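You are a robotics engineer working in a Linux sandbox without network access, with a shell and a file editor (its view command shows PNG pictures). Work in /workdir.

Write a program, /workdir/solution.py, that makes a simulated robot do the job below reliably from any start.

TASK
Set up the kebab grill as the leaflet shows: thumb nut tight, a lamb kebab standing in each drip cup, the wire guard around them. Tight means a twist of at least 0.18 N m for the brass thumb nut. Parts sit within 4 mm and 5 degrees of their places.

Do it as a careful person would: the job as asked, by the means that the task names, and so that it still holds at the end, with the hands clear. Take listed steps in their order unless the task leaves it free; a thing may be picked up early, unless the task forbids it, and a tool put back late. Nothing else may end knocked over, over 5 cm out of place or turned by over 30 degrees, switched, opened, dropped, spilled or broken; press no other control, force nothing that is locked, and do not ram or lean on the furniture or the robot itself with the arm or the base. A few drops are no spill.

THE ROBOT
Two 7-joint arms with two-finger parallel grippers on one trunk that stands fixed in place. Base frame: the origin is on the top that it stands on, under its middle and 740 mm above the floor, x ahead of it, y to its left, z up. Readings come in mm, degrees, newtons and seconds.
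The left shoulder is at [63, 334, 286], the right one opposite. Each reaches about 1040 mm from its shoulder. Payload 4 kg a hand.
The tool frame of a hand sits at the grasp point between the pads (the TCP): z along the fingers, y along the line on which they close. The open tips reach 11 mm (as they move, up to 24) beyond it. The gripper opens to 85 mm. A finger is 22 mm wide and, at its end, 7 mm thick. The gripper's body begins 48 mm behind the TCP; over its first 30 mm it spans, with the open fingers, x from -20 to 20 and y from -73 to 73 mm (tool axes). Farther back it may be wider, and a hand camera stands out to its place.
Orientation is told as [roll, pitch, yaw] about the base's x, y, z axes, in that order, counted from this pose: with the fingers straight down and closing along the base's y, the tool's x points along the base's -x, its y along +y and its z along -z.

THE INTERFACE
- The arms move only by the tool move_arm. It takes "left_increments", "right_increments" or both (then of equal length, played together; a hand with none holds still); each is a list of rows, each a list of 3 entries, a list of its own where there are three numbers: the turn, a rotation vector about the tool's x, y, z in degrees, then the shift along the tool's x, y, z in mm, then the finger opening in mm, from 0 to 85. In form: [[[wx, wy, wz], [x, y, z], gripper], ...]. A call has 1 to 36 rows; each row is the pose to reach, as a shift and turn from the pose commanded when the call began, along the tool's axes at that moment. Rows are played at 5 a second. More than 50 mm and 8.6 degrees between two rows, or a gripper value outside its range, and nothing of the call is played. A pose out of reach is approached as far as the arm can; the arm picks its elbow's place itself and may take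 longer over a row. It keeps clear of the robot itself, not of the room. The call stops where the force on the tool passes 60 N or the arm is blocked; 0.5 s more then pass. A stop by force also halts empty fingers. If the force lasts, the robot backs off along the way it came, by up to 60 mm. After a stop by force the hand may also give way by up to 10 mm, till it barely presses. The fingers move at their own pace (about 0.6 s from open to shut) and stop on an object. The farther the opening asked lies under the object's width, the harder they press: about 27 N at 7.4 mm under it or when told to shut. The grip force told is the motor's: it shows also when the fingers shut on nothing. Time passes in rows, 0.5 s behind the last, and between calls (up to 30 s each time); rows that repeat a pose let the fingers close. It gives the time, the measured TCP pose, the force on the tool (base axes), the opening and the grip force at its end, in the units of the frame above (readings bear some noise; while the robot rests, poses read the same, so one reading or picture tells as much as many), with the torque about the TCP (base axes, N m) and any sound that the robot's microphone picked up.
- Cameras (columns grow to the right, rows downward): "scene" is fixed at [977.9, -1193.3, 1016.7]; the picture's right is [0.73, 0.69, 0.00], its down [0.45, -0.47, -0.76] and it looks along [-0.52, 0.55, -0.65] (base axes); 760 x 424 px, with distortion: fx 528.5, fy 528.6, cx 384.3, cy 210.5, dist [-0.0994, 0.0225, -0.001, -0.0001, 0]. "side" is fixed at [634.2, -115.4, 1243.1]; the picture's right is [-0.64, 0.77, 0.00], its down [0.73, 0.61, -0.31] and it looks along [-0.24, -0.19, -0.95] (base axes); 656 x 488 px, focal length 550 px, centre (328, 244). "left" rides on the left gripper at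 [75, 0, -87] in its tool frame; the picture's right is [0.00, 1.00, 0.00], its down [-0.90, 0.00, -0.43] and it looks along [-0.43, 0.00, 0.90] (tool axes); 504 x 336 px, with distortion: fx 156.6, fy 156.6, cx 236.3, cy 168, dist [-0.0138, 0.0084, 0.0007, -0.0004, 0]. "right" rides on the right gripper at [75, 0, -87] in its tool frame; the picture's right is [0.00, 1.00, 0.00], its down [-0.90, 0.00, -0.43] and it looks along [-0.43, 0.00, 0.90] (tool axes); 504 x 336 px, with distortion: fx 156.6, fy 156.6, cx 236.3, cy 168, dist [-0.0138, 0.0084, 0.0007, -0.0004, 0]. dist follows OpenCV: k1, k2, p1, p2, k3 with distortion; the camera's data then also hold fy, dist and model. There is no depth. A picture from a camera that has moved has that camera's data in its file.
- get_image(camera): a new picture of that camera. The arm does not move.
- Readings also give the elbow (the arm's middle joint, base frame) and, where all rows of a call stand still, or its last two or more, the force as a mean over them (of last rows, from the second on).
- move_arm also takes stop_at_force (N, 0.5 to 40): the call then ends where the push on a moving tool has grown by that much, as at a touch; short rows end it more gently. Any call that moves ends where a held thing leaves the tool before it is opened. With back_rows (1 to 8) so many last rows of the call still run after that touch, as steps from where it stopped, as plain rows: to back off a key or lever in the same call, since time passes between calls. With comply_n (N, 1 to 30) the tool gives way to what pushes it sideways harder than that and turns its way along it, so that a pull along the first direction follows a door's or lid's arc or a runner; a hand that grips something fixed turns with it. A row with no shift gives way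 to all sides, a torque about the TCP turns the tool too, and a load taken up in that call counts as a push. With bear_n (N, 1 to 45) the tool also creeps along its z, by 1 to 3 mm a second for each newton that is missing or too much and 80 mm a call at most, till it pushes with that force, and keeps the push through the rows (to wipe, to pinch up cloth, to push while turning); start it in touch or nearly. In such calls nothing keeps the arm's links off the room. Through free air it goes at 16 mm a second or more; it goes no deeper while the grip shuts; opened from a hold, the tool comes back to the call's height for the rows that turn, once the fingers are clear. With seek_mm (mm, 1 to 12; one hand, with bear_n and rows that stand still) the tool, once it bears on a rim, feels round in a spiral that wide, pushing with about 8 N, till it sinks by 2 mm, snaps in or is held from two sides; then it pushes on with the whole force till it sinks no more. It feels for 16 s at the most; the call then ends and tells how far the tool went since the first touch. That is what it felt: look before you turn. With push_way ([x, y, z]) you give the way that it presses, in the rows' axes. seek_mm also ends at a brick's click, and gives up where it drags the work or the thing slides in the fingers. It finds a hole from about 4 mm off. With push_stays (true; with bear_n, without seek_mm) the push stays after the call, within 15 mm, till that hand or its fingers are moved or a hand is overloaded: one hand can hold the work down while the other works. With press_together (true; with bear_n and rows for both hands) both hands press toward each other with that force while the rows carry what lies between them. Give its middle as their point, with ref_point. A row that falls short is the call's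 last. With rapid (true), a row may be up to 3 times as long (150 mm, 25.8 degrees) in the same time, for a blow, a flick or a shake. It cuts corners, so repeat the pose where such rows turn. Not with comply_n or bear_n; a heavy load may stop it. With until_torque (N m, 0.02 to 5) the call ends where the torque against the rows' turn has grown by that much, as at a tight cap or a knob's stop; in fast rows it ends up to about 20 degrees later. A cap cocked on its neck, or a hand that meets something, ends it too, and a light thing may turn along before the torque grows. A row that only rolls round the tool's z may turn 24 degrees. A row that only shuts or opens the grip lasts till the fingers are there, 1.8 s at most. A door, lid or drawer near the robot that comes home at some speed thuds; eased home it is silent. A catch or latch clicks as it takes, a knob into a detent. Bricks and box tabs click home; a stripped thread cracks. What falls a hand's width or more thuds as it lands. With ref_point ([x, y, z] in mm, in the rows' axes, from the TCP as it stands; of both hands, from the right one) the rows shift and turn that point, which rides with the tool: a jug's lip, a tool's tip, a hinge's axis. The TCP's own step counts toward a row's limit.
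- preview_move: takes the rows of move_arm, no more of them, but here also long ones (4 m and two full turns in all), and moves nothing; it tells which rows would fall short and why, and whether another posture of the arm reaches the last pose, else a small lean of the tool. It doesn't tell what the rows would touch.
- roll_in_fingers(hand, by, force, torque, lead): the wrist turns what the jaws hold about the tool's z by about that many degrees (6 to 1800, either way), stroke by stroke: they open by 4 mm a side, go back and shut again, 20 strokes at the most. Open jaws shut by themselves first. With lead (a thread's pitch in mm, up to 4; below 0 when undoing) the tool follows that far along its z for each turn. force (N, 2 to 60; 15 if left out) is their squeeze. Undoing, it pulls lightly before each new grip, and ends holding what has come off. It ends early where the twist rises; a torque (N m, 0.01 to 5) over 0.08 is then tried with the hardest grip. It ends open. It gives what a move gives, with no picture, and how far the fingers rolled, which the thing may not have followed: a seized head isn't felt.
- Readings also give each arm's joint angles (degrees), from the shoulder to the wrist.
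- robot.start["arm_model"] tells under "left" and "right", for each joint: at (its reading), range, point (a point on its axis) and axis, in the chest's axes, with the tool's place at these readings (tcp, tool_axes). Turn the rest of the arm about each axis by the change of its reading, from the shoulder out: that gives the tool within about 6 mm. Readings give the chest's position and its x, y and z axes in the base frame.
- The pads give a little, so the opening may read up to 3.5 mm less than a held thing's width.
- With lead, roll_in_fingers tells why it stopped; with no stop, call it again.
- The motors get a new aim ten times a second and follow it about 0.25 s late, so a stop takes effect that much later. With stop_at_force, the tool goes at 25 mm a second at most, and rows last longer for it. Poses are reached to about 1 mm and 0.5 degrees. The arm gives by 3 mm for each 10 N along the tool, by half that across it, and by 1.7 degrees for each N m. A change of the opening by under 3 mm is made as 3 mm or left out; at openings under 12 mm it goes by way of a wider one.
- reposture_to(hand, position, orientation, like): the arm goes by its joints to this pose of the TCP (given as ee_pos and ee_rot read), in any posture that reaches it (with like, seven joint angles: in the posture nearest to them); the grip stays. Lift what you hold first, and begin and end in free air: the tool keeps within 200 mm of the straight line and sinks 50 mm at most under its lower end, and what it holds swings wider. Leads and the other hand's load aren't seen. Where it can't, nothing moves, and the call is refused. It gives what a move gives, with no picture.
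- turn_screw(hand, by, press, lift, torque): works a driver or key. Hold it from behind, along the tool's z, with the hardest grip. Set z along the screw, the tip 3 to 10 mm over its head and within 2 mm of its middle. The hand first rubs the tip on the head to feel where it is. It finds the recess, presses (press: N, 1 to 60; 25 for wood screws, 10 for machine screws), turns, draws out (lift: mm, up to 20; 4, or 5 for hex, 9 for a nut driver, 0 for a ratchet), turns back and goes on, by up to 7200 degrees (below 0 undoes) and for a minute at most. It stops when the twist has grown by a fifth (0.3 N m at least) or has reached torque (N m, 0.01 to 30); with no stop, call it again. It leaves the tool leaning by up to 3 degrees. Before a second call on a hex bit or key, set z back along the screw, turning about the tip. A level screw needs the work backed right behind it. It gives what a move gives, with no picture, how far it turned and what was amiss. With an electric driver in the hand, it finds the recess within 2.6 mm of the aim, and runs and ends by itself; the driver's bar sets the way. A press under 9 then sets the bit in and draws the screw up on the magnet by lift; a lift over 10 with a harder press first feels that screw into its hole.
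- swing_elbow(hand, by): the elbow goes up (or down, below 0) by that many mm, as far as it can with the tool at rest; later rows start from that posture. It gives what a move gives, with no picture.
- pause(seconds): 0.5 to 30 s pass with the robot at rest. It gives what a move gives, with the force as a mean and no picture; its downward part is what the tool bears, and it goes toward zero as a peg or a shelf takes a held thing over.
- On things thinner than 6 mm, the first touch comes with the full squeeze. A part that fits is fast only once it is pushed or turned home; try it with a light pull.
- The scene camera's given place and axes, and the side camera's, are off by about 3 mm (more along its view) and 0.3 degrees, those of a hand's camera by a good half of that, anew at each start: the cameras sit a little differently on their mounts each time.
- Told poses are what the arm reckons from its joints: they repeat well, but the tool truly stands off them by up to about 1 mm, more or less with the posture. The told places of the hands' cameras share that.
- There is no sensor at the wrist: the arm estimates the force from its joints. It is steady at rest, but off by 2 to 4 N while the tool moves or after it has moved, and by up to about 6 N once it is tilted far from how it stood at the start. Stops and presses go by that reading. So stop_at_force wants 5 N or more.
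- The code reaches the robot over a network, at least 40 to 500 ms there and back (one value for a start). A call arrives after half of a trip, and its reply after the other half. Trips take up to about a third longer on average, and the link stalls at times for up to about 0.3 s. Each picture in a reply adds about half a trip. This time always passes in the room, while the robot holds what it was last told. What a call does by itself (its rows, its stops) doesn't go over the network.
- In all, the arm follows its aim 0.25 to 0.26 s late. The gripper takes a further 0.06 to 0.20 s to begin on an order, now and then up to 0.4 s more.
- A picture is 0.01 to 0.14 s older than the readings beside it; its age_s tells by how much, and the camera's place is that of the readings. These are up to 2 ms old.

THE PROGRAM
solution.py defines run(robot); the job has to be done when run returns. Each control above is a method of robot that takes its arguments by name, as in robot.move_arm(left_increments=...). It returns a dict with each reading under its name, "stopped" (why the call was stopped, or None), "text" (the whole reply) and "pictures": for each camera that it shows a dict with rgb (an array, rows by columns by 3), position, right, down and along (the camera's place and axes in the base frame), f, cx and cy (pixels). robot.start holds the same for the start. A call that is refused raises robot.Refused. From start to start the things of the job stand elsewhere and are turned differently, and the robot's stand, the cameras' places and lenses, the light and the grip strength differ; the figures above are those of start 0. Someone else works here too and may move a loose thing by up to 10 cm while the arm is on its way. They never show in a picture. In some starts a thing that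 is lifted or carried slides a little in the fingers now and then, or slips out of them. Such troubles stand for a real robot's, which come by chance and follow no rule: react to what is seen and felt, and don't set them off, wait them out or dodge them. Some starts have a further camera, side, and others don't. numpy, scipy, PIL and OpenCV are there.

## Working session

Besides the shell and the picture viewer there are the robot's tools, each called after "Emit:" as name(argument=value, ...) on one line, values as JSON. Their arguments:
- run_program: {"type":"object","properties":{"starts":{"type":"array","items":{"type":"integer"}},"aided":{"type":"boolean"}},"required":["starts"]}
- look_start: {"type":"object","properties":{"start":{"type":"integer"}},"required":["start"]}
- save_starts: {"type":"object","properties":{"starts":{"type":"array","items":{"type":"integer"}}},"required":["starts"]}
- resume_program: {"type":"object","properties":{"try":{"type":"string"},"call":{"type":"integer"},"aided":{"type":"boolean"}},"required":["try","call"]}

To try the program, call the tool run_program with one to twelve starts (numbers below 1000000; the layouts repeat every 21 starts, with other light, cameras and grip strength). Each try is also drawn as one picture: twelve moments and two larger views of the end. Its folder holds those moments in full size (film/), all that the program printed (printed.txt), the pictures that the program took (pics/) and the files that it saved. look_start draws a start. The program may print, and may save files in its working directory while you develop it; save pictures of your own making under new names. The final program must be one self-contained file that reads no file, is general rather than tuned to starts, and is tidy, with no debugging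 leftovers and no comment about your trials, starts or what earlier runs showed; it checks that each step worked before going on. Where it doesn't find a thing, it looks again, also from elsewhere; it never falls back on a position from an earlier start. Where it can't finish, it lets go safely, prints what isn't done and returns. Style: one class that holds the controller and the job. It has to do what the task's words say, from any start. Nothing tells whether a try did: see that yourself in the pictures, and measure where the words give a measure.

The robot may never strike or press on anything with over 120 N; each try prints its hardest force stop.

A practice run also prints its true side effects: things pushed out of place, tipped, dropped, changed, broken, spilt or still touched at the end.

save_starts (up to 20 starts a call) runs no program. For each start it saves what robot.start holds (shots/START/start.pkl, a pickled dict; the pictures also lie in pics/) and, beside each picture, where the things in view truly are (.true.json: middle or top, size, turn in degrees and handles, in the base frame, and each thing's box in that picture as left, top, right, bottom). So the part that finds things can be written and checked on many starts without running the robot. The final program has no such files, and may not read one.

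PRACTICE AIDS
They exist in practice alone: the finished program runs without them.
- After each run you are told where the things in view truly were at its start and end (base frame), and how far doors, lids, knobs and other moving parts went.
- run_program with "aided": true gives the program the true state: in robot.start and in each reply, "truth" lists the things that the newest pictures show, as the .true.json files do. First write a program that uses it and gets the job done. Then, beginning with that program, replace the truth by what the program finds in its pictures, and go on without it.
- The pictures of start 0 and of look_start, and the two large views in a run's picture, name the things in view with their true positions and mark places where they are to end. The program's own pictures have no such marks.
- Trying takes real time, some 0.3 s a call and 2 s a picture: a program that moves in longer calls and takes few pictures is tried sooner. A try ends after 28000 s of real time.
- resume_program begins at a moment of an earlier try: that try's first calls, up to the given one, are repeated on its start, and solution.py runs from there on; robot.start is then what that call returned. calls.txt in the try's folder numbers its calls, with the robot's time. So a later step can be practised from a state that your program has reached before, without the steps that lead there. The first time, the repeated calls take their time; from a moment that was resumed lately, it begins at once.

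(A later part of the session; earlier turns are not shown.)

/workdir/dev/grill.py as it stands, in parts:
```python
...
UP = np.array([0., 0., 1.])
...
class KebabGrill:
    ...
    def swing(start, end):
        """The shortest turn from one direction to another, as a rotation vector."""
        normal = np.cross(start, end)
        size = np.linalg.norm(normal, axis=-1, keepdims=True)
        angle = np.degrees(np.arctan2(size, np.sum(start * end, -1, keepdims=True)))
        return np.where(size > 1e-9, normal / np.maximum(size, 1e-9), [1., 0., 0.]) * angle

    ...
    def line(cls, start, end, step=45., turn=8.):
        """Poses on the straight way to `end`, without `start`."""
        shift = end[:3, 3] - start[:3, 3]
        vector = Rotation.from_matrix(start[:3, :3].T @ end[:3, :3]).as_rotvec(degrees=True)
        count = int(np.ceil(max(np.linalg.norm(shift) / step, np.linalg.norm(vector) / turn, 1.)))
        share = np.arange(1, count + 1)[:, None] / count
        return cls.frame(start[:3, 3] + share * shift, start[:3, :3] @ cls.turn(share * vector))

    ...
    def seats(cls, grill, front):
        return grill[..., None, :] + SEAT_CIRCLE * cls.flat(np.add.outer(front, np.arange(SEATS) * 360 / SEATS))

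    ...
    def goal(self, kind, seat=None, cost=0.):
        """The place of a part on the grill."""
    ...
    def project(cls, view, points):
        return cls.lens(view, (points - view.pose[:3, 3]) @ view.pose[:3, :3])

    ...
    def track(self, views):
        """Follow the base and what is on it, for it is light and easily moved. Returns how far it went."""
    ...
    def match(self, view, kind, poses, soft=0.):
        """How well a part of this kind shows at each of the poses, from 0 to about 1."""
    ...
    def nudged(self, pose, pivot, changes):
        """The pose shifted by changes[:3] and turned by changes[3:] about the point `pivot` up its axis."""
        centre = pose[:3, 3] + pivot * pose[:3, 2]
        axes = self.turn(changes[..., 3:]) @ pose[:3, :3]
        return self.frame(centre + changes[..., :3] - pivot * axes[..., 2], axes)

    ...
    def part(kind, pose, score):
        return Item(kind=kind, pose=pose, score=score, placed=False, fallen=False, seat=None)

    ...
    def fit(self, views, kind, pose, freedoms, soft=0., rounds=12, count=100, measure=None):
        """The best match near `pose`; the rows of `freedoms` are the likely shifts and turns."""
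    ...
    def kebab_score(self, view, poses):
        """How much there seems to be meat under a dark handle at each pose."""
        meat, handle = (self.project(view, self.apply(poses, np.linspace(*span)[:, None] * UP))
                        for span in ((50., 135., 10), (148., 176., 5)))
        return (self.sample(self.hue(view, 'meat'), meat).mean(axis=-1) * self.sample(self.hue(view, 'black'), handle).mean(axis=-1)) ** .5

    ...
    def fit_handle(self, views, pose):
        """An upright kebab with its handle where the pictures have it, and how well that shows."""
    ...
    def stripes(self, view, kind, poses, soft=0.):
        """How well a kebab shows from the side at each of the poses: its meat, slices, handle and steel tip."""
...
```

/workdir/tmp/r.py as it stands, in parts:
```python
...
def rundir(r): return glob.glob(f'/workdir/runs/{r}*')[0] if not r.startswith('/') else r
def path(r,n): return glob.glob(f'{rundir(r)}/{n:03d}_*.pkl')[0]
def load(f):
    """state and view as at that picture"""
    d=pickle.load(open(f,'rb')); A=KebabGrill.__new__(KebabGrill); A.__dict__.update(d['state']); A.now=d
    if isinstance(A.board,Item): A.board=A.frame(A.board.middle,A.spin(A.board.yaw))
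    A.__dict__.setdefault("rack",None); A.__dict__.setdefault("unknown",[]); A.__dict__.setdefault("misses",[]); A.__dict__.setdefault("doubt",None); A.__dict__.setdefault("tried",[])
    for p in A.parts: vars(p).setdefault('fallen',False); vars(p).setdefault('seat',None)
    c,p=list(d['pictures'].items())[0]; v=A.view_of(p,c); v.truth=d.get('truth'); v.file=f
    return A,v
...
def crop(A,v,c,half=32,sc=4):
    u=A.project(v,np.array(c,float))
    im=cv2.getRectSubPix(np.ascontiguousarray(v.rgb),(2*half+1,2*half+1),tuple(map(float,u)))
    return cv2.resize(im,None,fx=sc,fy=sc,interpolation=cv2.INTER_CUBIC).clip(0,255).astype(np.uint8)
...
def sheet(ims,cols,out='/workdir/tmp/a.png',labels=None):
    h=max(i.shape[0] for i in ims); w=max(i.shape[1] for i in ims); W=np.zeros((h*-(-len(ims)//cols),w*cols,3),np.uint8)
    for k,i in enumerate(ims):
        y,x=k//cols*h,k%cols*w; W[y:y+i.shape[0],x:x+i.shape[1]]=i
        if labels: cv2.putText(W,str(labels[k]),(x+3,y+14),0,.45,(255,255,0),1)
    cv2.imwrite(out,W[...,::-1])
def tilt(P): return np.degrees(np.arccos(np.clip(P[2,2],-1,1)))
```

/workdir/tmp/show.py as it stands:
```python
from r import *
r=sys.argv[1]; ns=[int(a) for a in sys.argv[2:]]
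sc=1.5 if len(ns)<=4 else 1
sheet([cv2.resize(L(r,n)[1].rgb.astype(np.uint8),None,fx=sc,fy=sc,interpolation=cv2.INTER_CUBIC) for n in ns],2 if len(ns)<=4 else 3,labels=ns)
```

```bash
cd /workdir; grep -vE 'anyhow|no way' runs/035_start19/log.txt | awk -F'[][|]' '$2>=1740 && $2<=1840 || $2>=2160 && $2<=2310 || $2>=2570 && $2<=2655' | cut -c1-170; cd tmp; python show.py 035_start19 269 270 218 229
```

```text
[1748|229] -- search [ 390.5 -519.7   22.6] 173 fallen ['kebab[ 193.1 -265.    57.5]/33', 'kebab[ 396.7 -609.5   21.3]/90'] missing []
[1748|229] == choose kebab[ 396.7 -609.5   21.3]/90 seat 3 left score 13.4 lean 53>38 ODD w12
[1760|229] examine [174] kebab[ 397.7 -608.6   21.3]/90 moved [0.9 0.9 0. ] [79.]
[1766|230] examine [174, 175] kebab[ 397.6 -608.3   21.3]/90 moved [-0.   0.3  0. ] [78. 64.]
[1777|230] take ok op 12.3 F [-2.0, -0.8, -0.3] stop 
[1785|230] hold 176 foot moved [-2.1  0.   4.2] turned [ 0.  -1.5 -0. ] 14
[1785|230] track 176 [ 245. -249.    0.] 0.1 went 0.4 
[1796|230] lower height 23.3 op 12.3 F [-2.9, -0.1, 1.1] stop stopped in row 10 (left han !! HIGH
[1813|230] seek ['the left tool went since the first touch: [0.3, -0.5, -0.5]'] op 12.3 F [-1.0, -0.4, 8.7] stop 
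[1815|230] lower height 23.0 op 12.3 F [-0.9, -0.4, 1.7] stop stopped in row 5 (left hand !! HIGH
[1816|231] hold 177 foot moved [ 3.6 -0.   0. ] turned [ 0.  1. -0.] 12
[1816|231] track 177 [ 245.6 -248.8    0. ] 0.0 went 0.6 
[1830|231] lower height -3.0 op 12.3 F [-4.0, -0.6, 6.2] stop  
[1837|231] track 178 [ 244.6 -248.9    0. ] 0.2 went 1.1 
[1837|231] seated 178 kebab[ 183.2 -219.1   58. ]/3 [0. 0. 0.] [64.] 
[1837|248] == choose kebab[358.2 -32.2  10. ]/0 seat 5 left score 15.1 lean 15>15 
[2163|268] track 217 [ 244.7 -249.1    0. ] 0.4 went 1.1 
[2163|268] seated 217 kebab[ 182.8 -278.8   58. ]/1 [0. 0. 0.] [3.] !! NOT SEATED
[2163|268] -- gone kebab[ 182.8 -278.8   58. ]/1 [-5.  6.]
[2166|269] track 218 [ 244.9 -249.4    0. ] 0.2 went 0.6 
[2166|269] seated 218 kebab[ 183.6 -219.6   58. ]/3 [0. 0. 0.] [50.] 
[2217|275] -- search [ 288.9 -192.9  192.8] 224 fallen ['kebab[ 135.2 -275.5   13. ]/90'] missing ['kebab']
[2217|275] == choose kebab[ 135.2 -275.5   13. ]/90 seat 1 right score -2.2 lean 45>45 ODD w12
[2229|276] examine [225] kebab[ 133.7 -275.9   13. ]/90 moved [-1.5 -0.4  0. ] [73.]
[2233|276] examine [225, 226] kebab[ 134.2 -276.    13. ]/90 moved [ 0.4 -0.1  0. ] [73. 34.]
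[2242|276] take ok op 12.9 F [4.0, 0.1, -3.7] stop 
[2257|277] hold 227 foot moved [-3.9 -0.  -3.6] turned [-0.  -1.9 -0. ] 11
[2257|278] track 227 [ 244.9 -249.4    0. ] 0.2 went 0.0 
[2273|278] lower height -7.5 op 12.9 F [1.1, -0.8, 0.0] stop  
[2280|279] track 228 [ 245.9 -248.8    0. ] -0.4 went 1.8 
[2284|279] track 229 [ 245.  -248.7    0. ] -0.6 went 1.1 
[2284|279] seated 229 kebab[ 287.  -195.4   50.5]/1 [-1.1  0.  -7.5] [-11.] !! NOT SEATED
[2284|279] !! bring raised RuntimeError('the kebab does not sit as it should')
[2295|280] track 230 [ 245.  -248.7    0. ] -0.6 went 0.1 
[2300|281] track 234 [ 244.6 -249.1    0. ] 0.0 went 1.2 
[2307|281] track 235 [ 245.  -248.3    0. ] 1.1 went 1.9 
[2307|281] seated 235 kebab[ 183.2 -219.5   58. ]/3 [0. 0. 0.] [18.] !! NOT SEATED
[2307|281] -- gone kebab[ 183.2 -219.5   58. ]/3 [ 5. -2.]
[2572|317] track 265 [ 242.4 -248.     0. ] 1.1 went 3.1 
[2572|317] seated 265 kebab[ 180.9 -278.4   58. ]/1 [0. 0. 0.] [32.] 
[2572|317] == choose kebab[260.7 -75.9  10. ]/0 seat 3 left score 16.0 lean 15>15 
[2576|317] examine [266] kebab[257.5 -65.3  10. ]/0 moved [-3.2 10.6  0. ] [72.]
[2578|317] examine [266, 267] kebab[257.  -65.1  10. ]/0 moved [-0.5  0.2  0. ] [73. 73.]
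[2590|317] tip 268 [ 6.5 -1.  25. ] foot moved [ 7.2  0.  -2.1]
[2590|317] take ok op 11.7 F [-2.5, -0.8, -0.4] stop 
[2596|318] hold 269 foot moved [0. 0. 0.] turned [0. 0. 0.] 9
[2596|318] track 269 [ 244.7 -247.6    0. ] -1.1 went 4.6 
[2609|318] lower height -8.3 op 11.7 F [-1.4, 0.3, -0.5] stop  
[2614|319] track 270 [ 244.7 -248.7    0. ] -0.3 went 2.0 
[2614|319] seated 270 kebab[ 183.6 -218.3   58. ]/2 [0. 0. 0.] [35.] 
[2614|319] == choose kebab[ 199.6 -146.7   10. ]/0 seat 1 right score 15.7 lean 15>15 
[2626|319] !! examine raised RuntimeError('the kebab is not where it was seen')
[2648|320] track 272 [ 244.6 -248.2    0. ] -0.6 went 0.8 
[2651|321] track 276 [ 244.6 -247.6    0. ] -0.2 went 1.0 
[2651|321] seated 276 kebab[ 183.4 -217.3   58. ]/2 [0. 0. 0.] [39.] 
```

View /workdir/tmp/a.png

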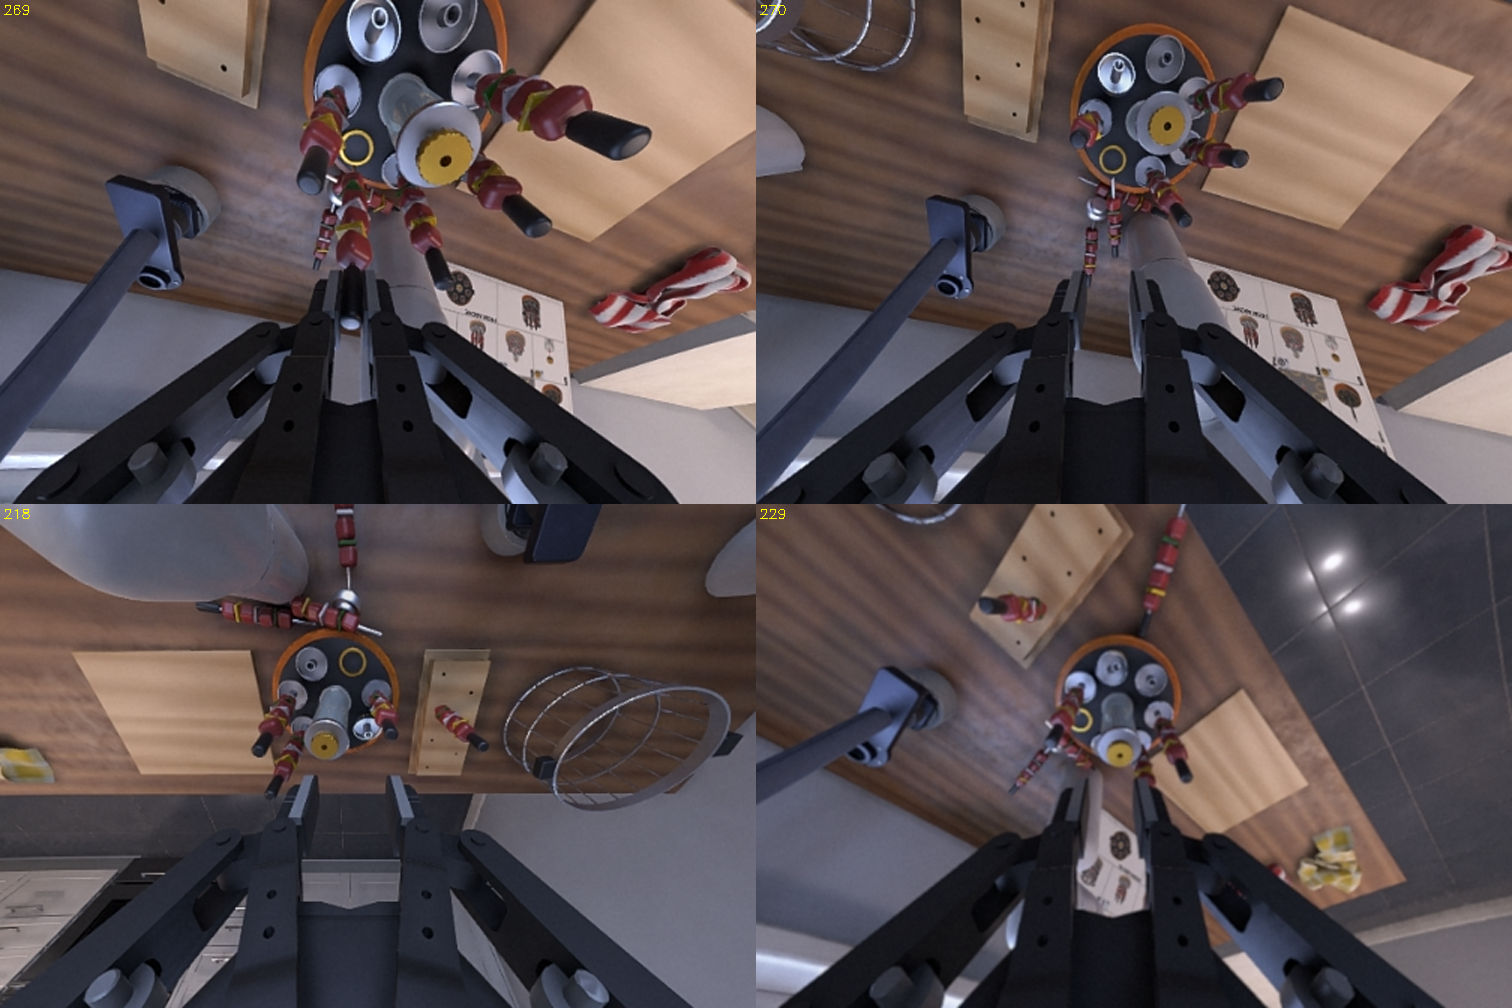

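```bash
cd /workdir/tmp; cat > k1.py <<'E'
from r import *
import os
ims=[];lab=[]
for r in ['035_start19','035_start5','034_start19','034_start5','034_start13','033_start5','033_start19','033_start13']:
    for f in sorted(glob.glob(rundir(r)+'/*insert_kebab.pkl')):
        A,v=load(f); part=A.load[v.camera]
        if not part.grip.odd: continue
        P=v.tool@part.hold
        u=A.project(v,P[:3,3]+60*P[:3,2])
        im=cv2.getRectSubPix(np.ascontiguousarray(v.rgb),(41,161),tuple(map(float,u)))
        im=cv2.resize(im,None,fx=3,fy=3,interpolation=cv2.INTER_CUBIC).clip(0,255).astype(np.uint8)
        for z in (0,36,141,180):
            p=(A.project(v,P[:3,3]+z*P[:3,2])-u+[20.5,80.5])*3-.5
            cv2.line(im,(5,int(round(p[1]))),(25,int(round(p[1]))),(0,255,0),1)
        ims.append(im); lab.append(r[1:3]+r[9:]+':'+os.path.basename(f)[:3]+' %d'%part.grip.tilt)
print(lab)
sheet(ims,12,labels=lab)
E
python k1.py
```

```text
['3519:128 -45', '3519:129 -45', '3519:176 37', '3519:177 37', '3519:197 30', '3519:227 -45', '3519:264 37', '3519:310 60', '3519:332 52', '355:155 -37', '355:156 -37']
```

View /workdir/tmp/a.png

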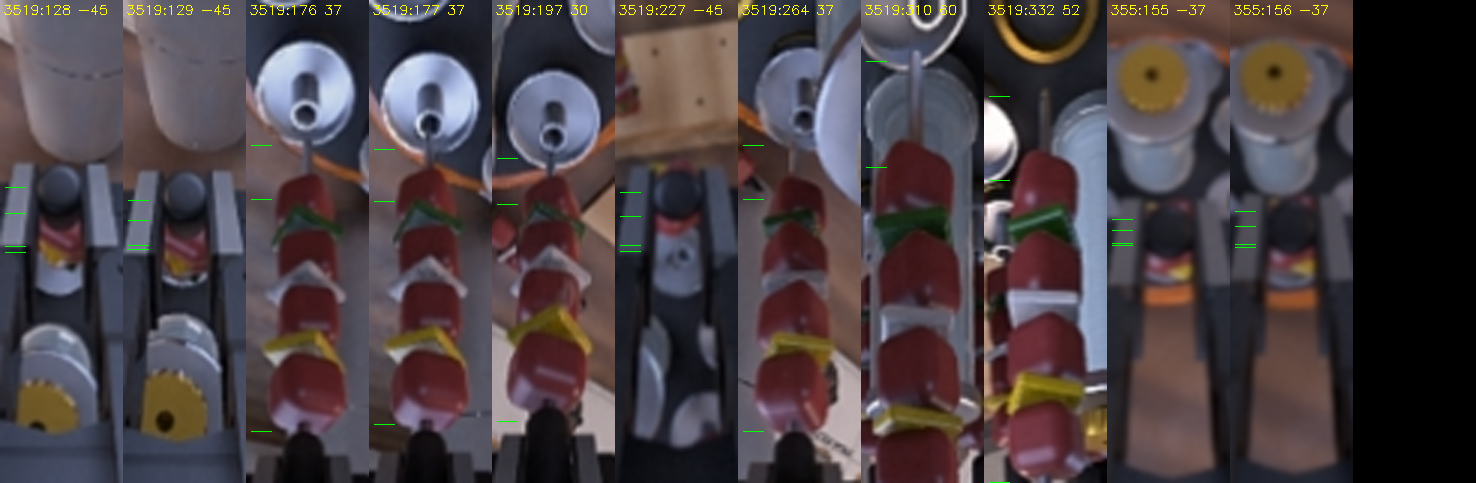

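```bash
cd /workdir/tmp; cat > k2.py <<'E'
from r import *
import os
for r in ['035_start19','035_start5']:
    for f in sorted(glob.glob(rundir(r)+'/*_kebab.pkl')):
        A,v=load(f); part=A.load[v.camera]
        if 'insert' in f and part.grip.odd:
            P=v.tool@part.hold; c=P[:3,3]+90*P[:3,2]
            t=min((t for t in v.truth if t['name']=='lamb kebab'),key=lambda t:np.linalg.norm(t['centre']-c))
            h=v.tool[:3,0]*[1,1,0]; h/=np.linalg.norm(h); e=t['centre']-c
            print(os.path.basename(f),part.grip.tilt,'err fwd %.1f side %.1f up %.1f'%(e@h,e@np.cross(UP,h),e[2]),t['tilt'],t['foot_top_z'],'mytilt %.1f'%tilt(P))
        elif 'take' in f and A.doubt is not None and A.doubt.fallen:
            P=A.doubt.pose; c=P[:3,3]+90*P[:3,2]
            t=min((t for t in v.truth if t['name']=='lamb kebab'),key=lambda t:np.linalg.norm(t['centre']-c)); e=t['centre']-c
            if np.linalg.norm(e)<20: print('   ',os.path.basename(f),'along %.1f up %.1f'%(e@P[:3,2],e[2]),t['tilt'],'%.1f'%tilt(P),t['centre'])
E
python k2.py; grep -E -A4 'hold (197|264|310|332|155|156) ' ../runs/035_start19/log.txt ../runs/035_start5/log.txt | grep -v track | cut -c1-200
```

```text
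    126_take_kebab.pkl along -0.4 up -0.3 90 90.1 [377.0, 39.0, 12.0]
    127_take_kebab.pkl along 0.6 up -0.3 90 90.1 [377.0, 39.0, 12.0]
128_insert_kebab.pkl -45.0 err fwd 0.9 side -0.2 up 0.7 1 [104.0, 284.0] mytilt 0.3
129_insert_kebab.pkl -45.0 err fwd -3.6 side -0.1 up 1.0 3 [99.0, 280.0] mytilt 0.3
176_insert_kebab.pkl 37.5 err fwd 141.7 side 85.9 up -93.3 4 [9.0, 191.0] mytilt 0.3
177_insert_kebab.pkl 37.5 err fwd 85.4 side 96.4 up -136.5 56 [-14.0, 118.0] mytilt 0.4
    195_take_kebab.pkl along -1.0 up -1.8 56 55.9 [209.0, -93.0, 52.0]
    196_take_kebab.pkl along -2.5 up -1.8 56 55.9 [209.0, -93.0, 52.0]
197_insert_kebab.pkl 30.0 err fwd -0.6 side 0.7 up -6.2 1 [96.0, 277.0] mytilt 0.1
    225_take_kebab.pkl along 1.8 up -0.8 90 90.1 [120.0, -366.0, 12.0]
    226_take_kebab.pkl along 1.1 up -0.8 90 90.1 [120.0, -366.0, 12.0]
227_insert_kebab.pkl -45.0 err fwd 15.5 side 0.8 up 2.8 11 [106.0, 289.0] mytilt 0.5
    242_take_kebab.pkl along 0.4 up -0.1 90 90.0 [422.0, -158.0, 12.0]
    243_take_kebab.pkl along 0.5 up -0.1 90 90.0 [422.0, -158.0, 12.0]
    262_take_kebab.pkl along 0.3 up -0.6 90 90.7 [389.0, -516.0, 22.0]
    263_take_kebab.pkl along -0.8 up -0.6 90 90.7 [389.0, -516.0, 22.0]
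264_insert_kebab.pkl 37.5 err fwd -0.4 side -0.1 up -1.7 1 [101.0, 281.0] mytilt 0.0
310_insert_kebab.pkl 60.0 err fwd -32.8 side 58.0 up -44.2 4 [57.0, 239.0] mytilt 0.6
332_insert_kebab.pkl 52.5 err fwd -1.3 side -54.4 up -44.7 4 [57.0, 239.0] mytilt 0.1
    130_take_kebab.pkl along -0.2 up 0.5 102 102.2 [304.0, 308.0, 25.0]
    131_take_kebab.pkl along -0.2 up 0.5 102 102.2 [304.0, 308.0, 25.0]
    141_take_kebab.pkl along -0.2 up -0.3 102 102.2 [303.0, 306.0, 25.0]
    142_take_kebab.pkl along -0.3 up -0.3 102 102.2 [303.0, 306.0, 25.0]
    153_take_kebab.pkl along -0.1 up 2.0 90 90.7 [280.0, -170.0, 23.0]
    154_take_kebab.pkl along -0.2 up 2.0 90 90.7 [280.0, -170.0, 23.0]
155_insert_kebab.pkl -37.5 err fwd -1.6 side -0.9 up -2.4 1 [102.0, 282.0] mytilt 0.1
156_insert_kebab.pkl -37.5 err fwd 0.1 side -0.4 up -1.4 2 [99.0, 280.0] mytilt 0.3
../runs/035_start19/log.txt:[1996|262] hold 197 foot moved [0.8 0.  3.6] turned [ 0.  -0.4 -0. ] 8
../runs/035_start19/log.txt-[2010|262] lower height 2.3 op 12.9 F [-2.2, -1.1, 1.5] stop stopped in row 6 (left hand 
../runs/035_start19/log.txt-[2018|263] seated 198 kebab[ 229.6 -314.1   58. ]/2 [0. 0. 0.] [54.] 
--
../runs/035_start19/log.txt:[2544|316] hold 264 foot moved [-1.3 -0.   4.3] turned [ 0.  -1.3 -0. ] 18
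../runs/035_start19/log.txt-[2554|316] lower height 22.9 op 12.3 F [-2.7, -0.9, 0.5] stop stopped in row 12 (left han !! HIGH
../runs/035_start19/log.txt-[2561|316] seek ['the left tool went since the first touch: [-1.6, -1.6, -24.1]'] op 12.3 F [-3.2, -0.9, 0.2] stop stopped in row 3 (left hand): it sank and bears again, or
../runs/035_start19/log.txt-[2563|316] lower height -1.5 op 12.3 F [-3.1, -1.1, -0.3] stop stopped in row 5 (left han 
--
../runs/035_start19/log.txt:[2951|370] hold 310 foot moved [-1.9 -0.   4.3] turned [ 0.  -1.6 -0. ] 12
../runs/035_start19/log.txt-[2961|370] lower height 26.4 op 12.3 F [-3.8, -2.3, 0.5] stop stopped in row 7 (left hand !! HIGH
../runs/035_start19/log.txt-[2965|370] seek ['the left tool went since the first touch: [-0.6, -1.0, -28.4]'] op 12.3 F [-2.2, 0.4, 1.9] stop stopped in row 3 (left hand): it sank and bears again, or 
../runs/035_start19/log.txt-[2967|370] lower height -2.7 op 12.3 F [-2.9, -0.1, 1.6] stop stopped in row 4 (left hand 
--
../runs/035_start19/log.txt:[3154|407] hold 332 foot moved [-1.2  0.   4.9] turned [-0.  -1.6  0. ] 30
../runs/035_start19/log.txt-[3168|408] lower height -8.1 op 12.3 F [-1.7, -1.0, 0.8] stop  
../runs/035_start19/log.txt-[3174|410] seated 333 kebab[ 180.  -217.9   58. ]/2 [0. 0. 0.] [14.] 
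--
../runs/035_start5/log.txt:[1557|114] hold 155 foot moved [-3.4  0.  -2.8] turned [-0.  -1.5 -0. ] 6
../runs/035_start5/log.txt-[1568|114] lower height 26.5 op 12.8 F [-2.6, -1.5, -0.6] stop stopped in row 8 (right ha !! HIGH
../runs/035_start5/log.txt-[1585|114] seek ['the right tool went since the first touch: [-0.3, -0.2, -1.1]'] op 12.8 F [-2.6, -0.9, 5.2] stop 
../runs/035_start5/log.txt-[1587|114] lower height 25.3 op 12.8 F [-1.7, -1.2, -0.6] stop stopped in row 5 (right ha !! HIGH
../runs/035_start5/log.txt:[1588|114] hold 156 foot moved [-0.6 -0.  -0.2] turned [ 0.  -0.2  0. ] 2
../runs/035_start5/log.txt-[1599|114] lower height 1.3 op 12.8 F [-1.7, -1.1, -2.0] stop stopped in row 5 (right ha 
../runs/035_start5/log.txt-[1606|115] seated 157 kebab[183.9 -29.2  58. ]/2 [0. 0. 0.] [55.] 
```

```bash
cd /workdir/tmp; cat > k3.py <<'E'
from r import *
import os
ims=[];lab=[]
for r in ['035_start19','035_start5','032_start11']:
    for f in sorted(glob.glob(rundir(r)+'/*_seated*.pkl')):
        n=int(os.path.basename(f)[:3])
        if n>345: continue
        A,v=load(f)
        if not any(p.kind=='kebab' and p.seat is not None for p in A.parts): continue
        # which seat is looked at
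        tops=A.seats(A.grill,A.front)+238*UP
        d=np.linalg.norm(tops-v.pose[:3,3],axis=1); ray=(tops-v.pose[:3,3])/d[:,None]; loc=ray@v.tool[:3,:3]
        seat=int(np.argmin(abs(d-200)+200*abs(loc[:,1])))
        if abs(d[seat]-200)>6 or seat not in A.cups: continue
        A.track([v]); place=A.goal('kebab',seat).pose
        h,s=A.fit_handle([v],place)
        c=A.fit([v],'cup',A.cups[seat].pose,np.eye(6)[:2],.7,6,48)
        pose=A.nudged(place,0.,np.r_[0,0,0,A.swing(UP,(h[:3,3]-place[:3,3])/180+UP)])
        print(r,n,seat,'handle %.2f'%s,(h-place)[:2,3],'match %.2f'%A.match(v,'kebab',pose[None],.7)[0],'ks %.2f'%A.kebab_score(v,pose[None])[0],'stripes %.2f'%A.stripes(v,'kebab',pose[None],.7)[0],'cup %.2f'%c[1])
        ims.append(crop(A,v,place[:3,3]+100*UP,45,1.6)); lab.append(f'{r[9:]}:{n} {s:.2f}')
sheet(ims,10,labels=lab)
E
python k3.py
```

```text
035_start19 130 4 handle 0.72 [ 2.2 11.7] match 0.12 ks 0.58 stripes 0.11 cup 0.44
035_start19 138 4 handle 0.74 [ 2.8 10.6] match 0.22 ks 0.53 stripes 0.12 cup 0.42
035_start19 149 3 handle 1.06 [-0.6  0.9] match 0.59 ks 0.47 stripes 0.12 cup 0.45
035_start19 157 3 handle -0.07 [-6.5 -2.8] match -0.03 ks 0.00 stripes -0.11 cup 0.88
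035_start19 158 3 handle 0.17 [  7.7 -10.5] match 0.28 ks 0.00 stripes -0.11 cup 0.88
035_start19 160 4 handle 0.70 [-5.  7.] match 0.12 ks 0.34 stripes 0.09 cup 0.49
035_start19 178 3 handle 1.03 [-9.3 -4.6] match 0.64 ks 0.40 stripes 0.21 cup 0.54
035_start19 186 4 handle 0.15 [ 1.6 -5.8] match 0.19 ks 0.00 stripes -0.03 cup 0.81
035_start19 187 4 handle 0.31 [-1.4 -1.9] match 0.03 ks 0.00 stripes -0.01 cup 0.72
035_start19 198 5 handle 0.89 [2.6 5.4] match 0.54 ks 0.49 stripes 0.21 cup 0.32
035_start19 203 2 handle 0.94 [-7.3 -1.1] match 0.46 ks 0.45 stripes 0.14 cup 0.51
035_start19 208 6 handle 1.11 [ 1.8 -3.6] match 0.57 ks 0.51 stripes 0.10 cup 0.39
035_start19 216 4 handle 0.15 [ 2.9 -5.4] match 0.18 ks 0.00 stripes -0.04 cup 0.84
035_start19 217 4 handle 0.28 [ 0.3 -2.4] match 0.14 ks 0.00 stripes 0.00 cup 0.68
035_start19 218 3 handle 0.37 [7.4 5.5] match 0.50 ks 0.00 stripes 0.12 cup 0.34
035_start19 228 1 handle 0.27 [ 7.2 -2.1] match 0.30 ks 0.00 stripes -0.07 cup 0.45
035_start19 229 1 handle 0.16 [-11.2  -3.8] match 0.25 ks 0.00 stripes 0.08 cup 0.55
035_start19 234 3 handle 0.10 [-15.8  -5.6] match -0.04 ks 0.00 stripes 0.06 cup 0.43
035_start19 235 3 handle 0.28 [ 2.9 -6.8] match 0.33 ks 0.00 stripes 0.04 cup 0.43
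035_start19 265 4 handle 0.96 [-2.9 -3.5] match 0.32 ks 0.58 stripes 0.27 cup 0.31
035_start19 270 3 handle 0.35 [-0.3  7.8] match 0.35 ks 0.00 stripes 0.08 cup 0.36
035_start19 276 3 handle 0.36 [ 7.3 -1. ] match 0.39 ks 0.00 stripes 0.05 cup 0.34
035_start19 304 5 handle 0.77 [9.1 5.4] match 0.54 ks 0.18 stripes 0.20 cup 0.31
035_start19 311 1 handle 0.36 [-6.5  0.4] match 0.36 ks 0.00 stripes -0.01 cup 0.18
035_start19 316 3 handle -0.06 [-9.   1.5] match -0.02 ks 0.00 stripes 0.04 cup 0.41
035_start19 317 3 handle 0.24 [ 5.  -7.1] match 0.29 ks 0.00 stripes 0.05 cup 0.40
035_start19 319 1 handle 0.24 [-6.6  2.2] match 0.26 ks 0.00 stripes 0.01 cup 0.20
035_start19 320 1 handle 0.10 [-9.5 -1.7] match 0.19 ks 0.00 stripes 0.03 cup 0.22
035_start19 333 3 handle 0.40 [1.3 7.6] match 0.14 ks 0.11 stripes 0.06 cup 0.25
035_start19 340 3 handle 0.19 [-2.4 -1.5] match 0.20 ks 0.00 stripes 0.12 cup 0.21
035_start19 341 3 handle 0.30 [-4.2  1.3] match 0.25 ks 0.05 stripes 0.07 cup 0.28
035_start5 110 2 handle 1.08 [0.1 2.5] match 0.44 ks 0.65 stripes 0.12 cup 0.42
035_start5 115 5 handle 0.78 [-0.3 -4.6] match 0.41 ks 0.44 stripes 0.04 cup 0.39
035_start5 120 3 handle 1.22 [-2.5 -2.6] match 0.72 ks 0.49 stripes 0.25 cup 0.35
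035_start5 136 5 handle 0.77 [ 0.1 -5. ] match 0.45 ks 0.40 stripes 0.26 cup 0.32
035_start5 149 2 handle 1.09 [-0.6  2. ] match 0.61 ks 0.47 stripes 0.16 cup 0.40
035_start5 157 4 handle 1.22 [-5.1  2.6] match 0.55 ks 0.66 stripes 0.27 cup 0.47
035_start5 162 1 handle 0.76 [-1.1  3.9] match 0.29 ks 0.38 stripes 0.09 cup 0.46
035_start5 167 6 handle 0.70 [7.1 3.4] match 0.23 ks 0.33 stripes 0.16 cup 0.40
035_start5 172 0 handle 0.76 [-4.3 -6. ] match 0.52 ks 0.37 stripes 0.11 cup 0.37
```

View /workdir/tmp/a.png

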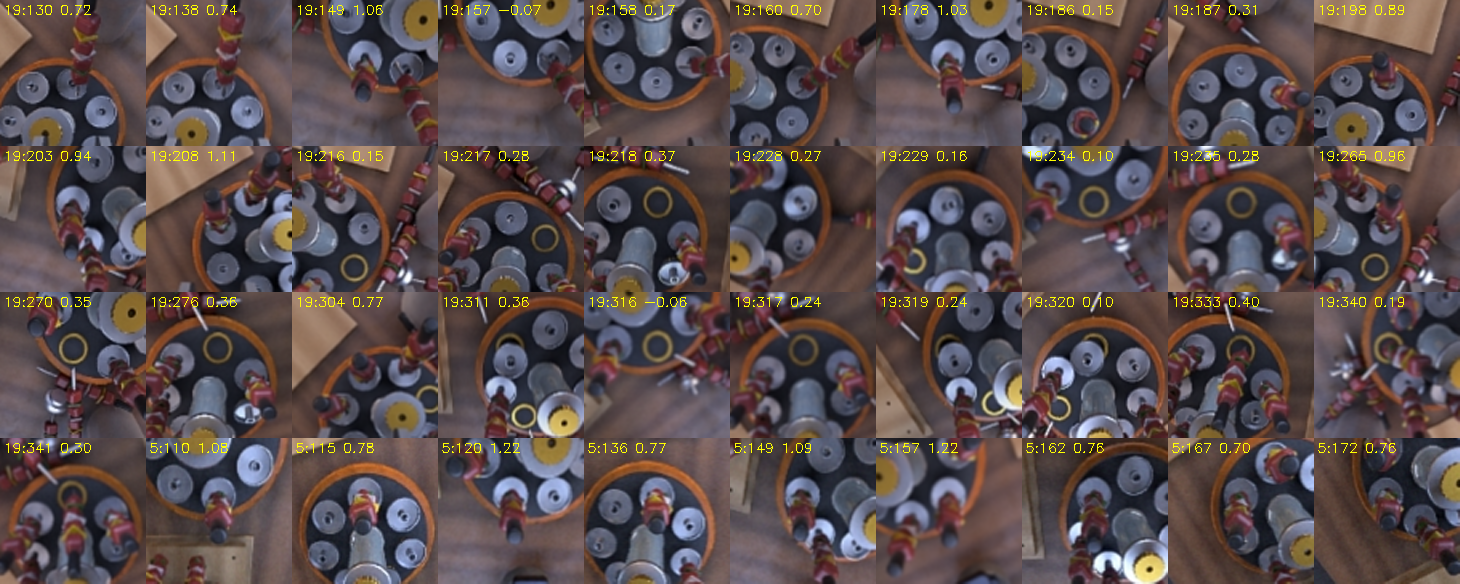

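```bash
cd /workdir; grep -E '!!' runs/035_start19/log.txt | grep -vE 'no way|HIGH|NOT SEATED' | cut -c1-150 | sed -n '1,40p'; grep -E 'take ok' runs/035_start19/log.txt | awk '{print $1,$5}' | tr '\n' ' '; cat tmp/n8.py
```

```text
[575|24] !! follow raised RuntimeError('the right hand was stopped on its way (let go)')
[661|48] !! take raised RuntimeError('the fingers did not get hold of the cup')
[735|73] !! take raised RuntimeError('the cup slipped out')
[940|112] !! take raised RuntimeError('the cup slipped out')
[1237|136] !! take raised RuntimeError('the kebab slipped out')
[1399|147] !! follow raised RuntimeError('the left hand was stopped on its way (let go)')
[1581|199] !! bring raised RuntimeError('there is no clear way for the kebab')
[1870|250] !! bring raised RuntimeError('there is no clear way for the kebab')
[2132|266] !! follow raised RuntimeError('the left hand was stopped on its way (let go)')
[2284|279] !! bring raised RuntimeError('the kebab does not sit as it should')
[2626|319] !! examine raised RuntimeError('the kebab is not where it was seen')
[2858|358] !! take raised RuntimeError('the fingers did not get hold of the kebab')
[2974|390] !! choose raised RuntimeError('no hand gets a grip on a kebab')
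[3174|425] !! choose raised RuntimeError('no hand gets a grip on a kebab')
[3378|475] !! choose raised RuntimeError('no hand gets a grip on a kebab')
[3520|509] !! choose raised RuntimeError('no hand gets a grip on a kebab')
[3663|544] !! choose raised RuntimeError('no hand gets a grip on a kebab')
[3800|578] !! choose raised RuntimeError('no hand gets a grip on a kebab')
[3941|609] !! choose raised RuntimeError('no hand gets a grip on a kebab')
[4072|639] !! choose raised RuntimeError('no hand gets a grip on a kebab')
[4186|690] !! choose raised RuntimeError('no hand gets a grip on a kebab')
[134|18] 49.5 [182|19] 45.3 [233|20] 50.1 [275|21] 30.0 [520|22] 13.5 [570|24] 12.0 [812|97] 45.6 [892|111] 12.3 [998|127] 13.5 [1038|128] 12.0 [1073|130] 13.5 [1122|132] 12.3 [1182|134] 12.3 [1306|143] 12.9 [1394|147] 12.9 [1521|176] 12.3 [1581|196] 12.3 [1694|222] 12.3 [1777|230] 12.3 [1870|248] 11.7 [1988|261] 12.9 [2035|263] 12.3 [2074|265] 12.3 [2127|266] 12.3 [2242|276] 12.9 [2391|299] 12.3 [2534|315] 12.3 [2590|317] 11.7 [2740|342] 23.1 [2938|368] 12.3 [3147|407] 12.3 [3356|455] 12.3 from r import *
from grill import MARKS
held=[f for f in sorted(glob.glob('/workdir/runs/03[0-5]*/*insert*guard.pkl'))][:10]
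table=[f for f in sorted(glob.glob('/workdir/runs/03[0-5]*/*take*guard.pkl'))][:10]
D=[]
def setm(p):
    ri,ro,a,b,c,d,h=p
    MARKS['guard'].rims=[(ri,h,.15),(ro,h,.2),(ri,d,.15),(ri,c,.08),(ro,c,.1),(ri,b,.08),(ri,a,.08),(ro,a,.08),(ri,0,.08)]
for f in held+table:
    A,v=load(f); g=A.load[v.camera] or [p for p in A.parts if p.kind=='guard'][0]
    D.append([A,v,g,f in held,np.zeros(6),A.frame(g.pose[:3,3]*[1,1,0])])
def poses(d,t):
    A,v,g,h,_,P=d
    return v.tool@A.frame(t[:,:3],A.turn(t[:,3:]))@g.hold if h else A.shifted(P,t[:,:3]*[1,1,0])
def fitall(first):
    for d in D:
        A,v=d[:2]; t=np.zeros(6)
        for soft,spread,count in ((2.5,[3,1,3,7,6,3],200),(1.,[2,1,2,2,2,2],100),(0.,[1,1,1,.6,.6,.6],80)):
            t,s=A.climb(lambda t:A.match(v,'guard',poses(d,t),soft)-.003*((t/[3,1.5,3,7,6,3])**2).sum(1),t,spread,8,count)
        d[4]=t
def total(p):
    setm(p); return np.mean([d[0].match(d[1],'guard',poses(d,d[4][None]),0.)[0] for d in D])
p=np.array([96,99,14,70,77,130,148.])
for it in range(4):
    setm(p); fitall(it==0)
    for k in list(range(7))*2:
        c=np.linspace(-1,1,9)*(1 if k<2 else 5 if it<2 else 2)
        s=[total(p+x*np.eye(7)[k]) for x in c]; p[k]+=c[np.argmax(s)]
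    print(p,'%.3f'%total(p),flush=True)
for d in D[:10]: print(d[1].file[14:],d[4],d[1].gap,(poses(d,d[4][None])[0]-d[1].tool@d[2].hold)[:3,3],'%.2f'%d[0].match(d[1],'guard',poses(d,d[4][None]),.7)[0])
ims=[]
for d in (D[2],D[3],D[11],D[13]):
    A,v=d[:2]; im=cv2.resize(v.rgb.astype(np.uint8),None,fx=2.4,fy=2.4,interpolation=cv2.INTER_CUBIC); P=poses(d,d[4][None])[0]
    for r,z,w in MARKS['guard'].rims:
        for q in (A.project(v,A.apply(P,r*A.flat(np.arange(0,360,9.))+z*UP))+.5)*2.4-.5: cv2.circle(im,tuple(np.round(q).astype(int).tolist()),1,(0,255,0),-1)
    ims.append(im[60:660,:800])
sheet(ims,2)
```

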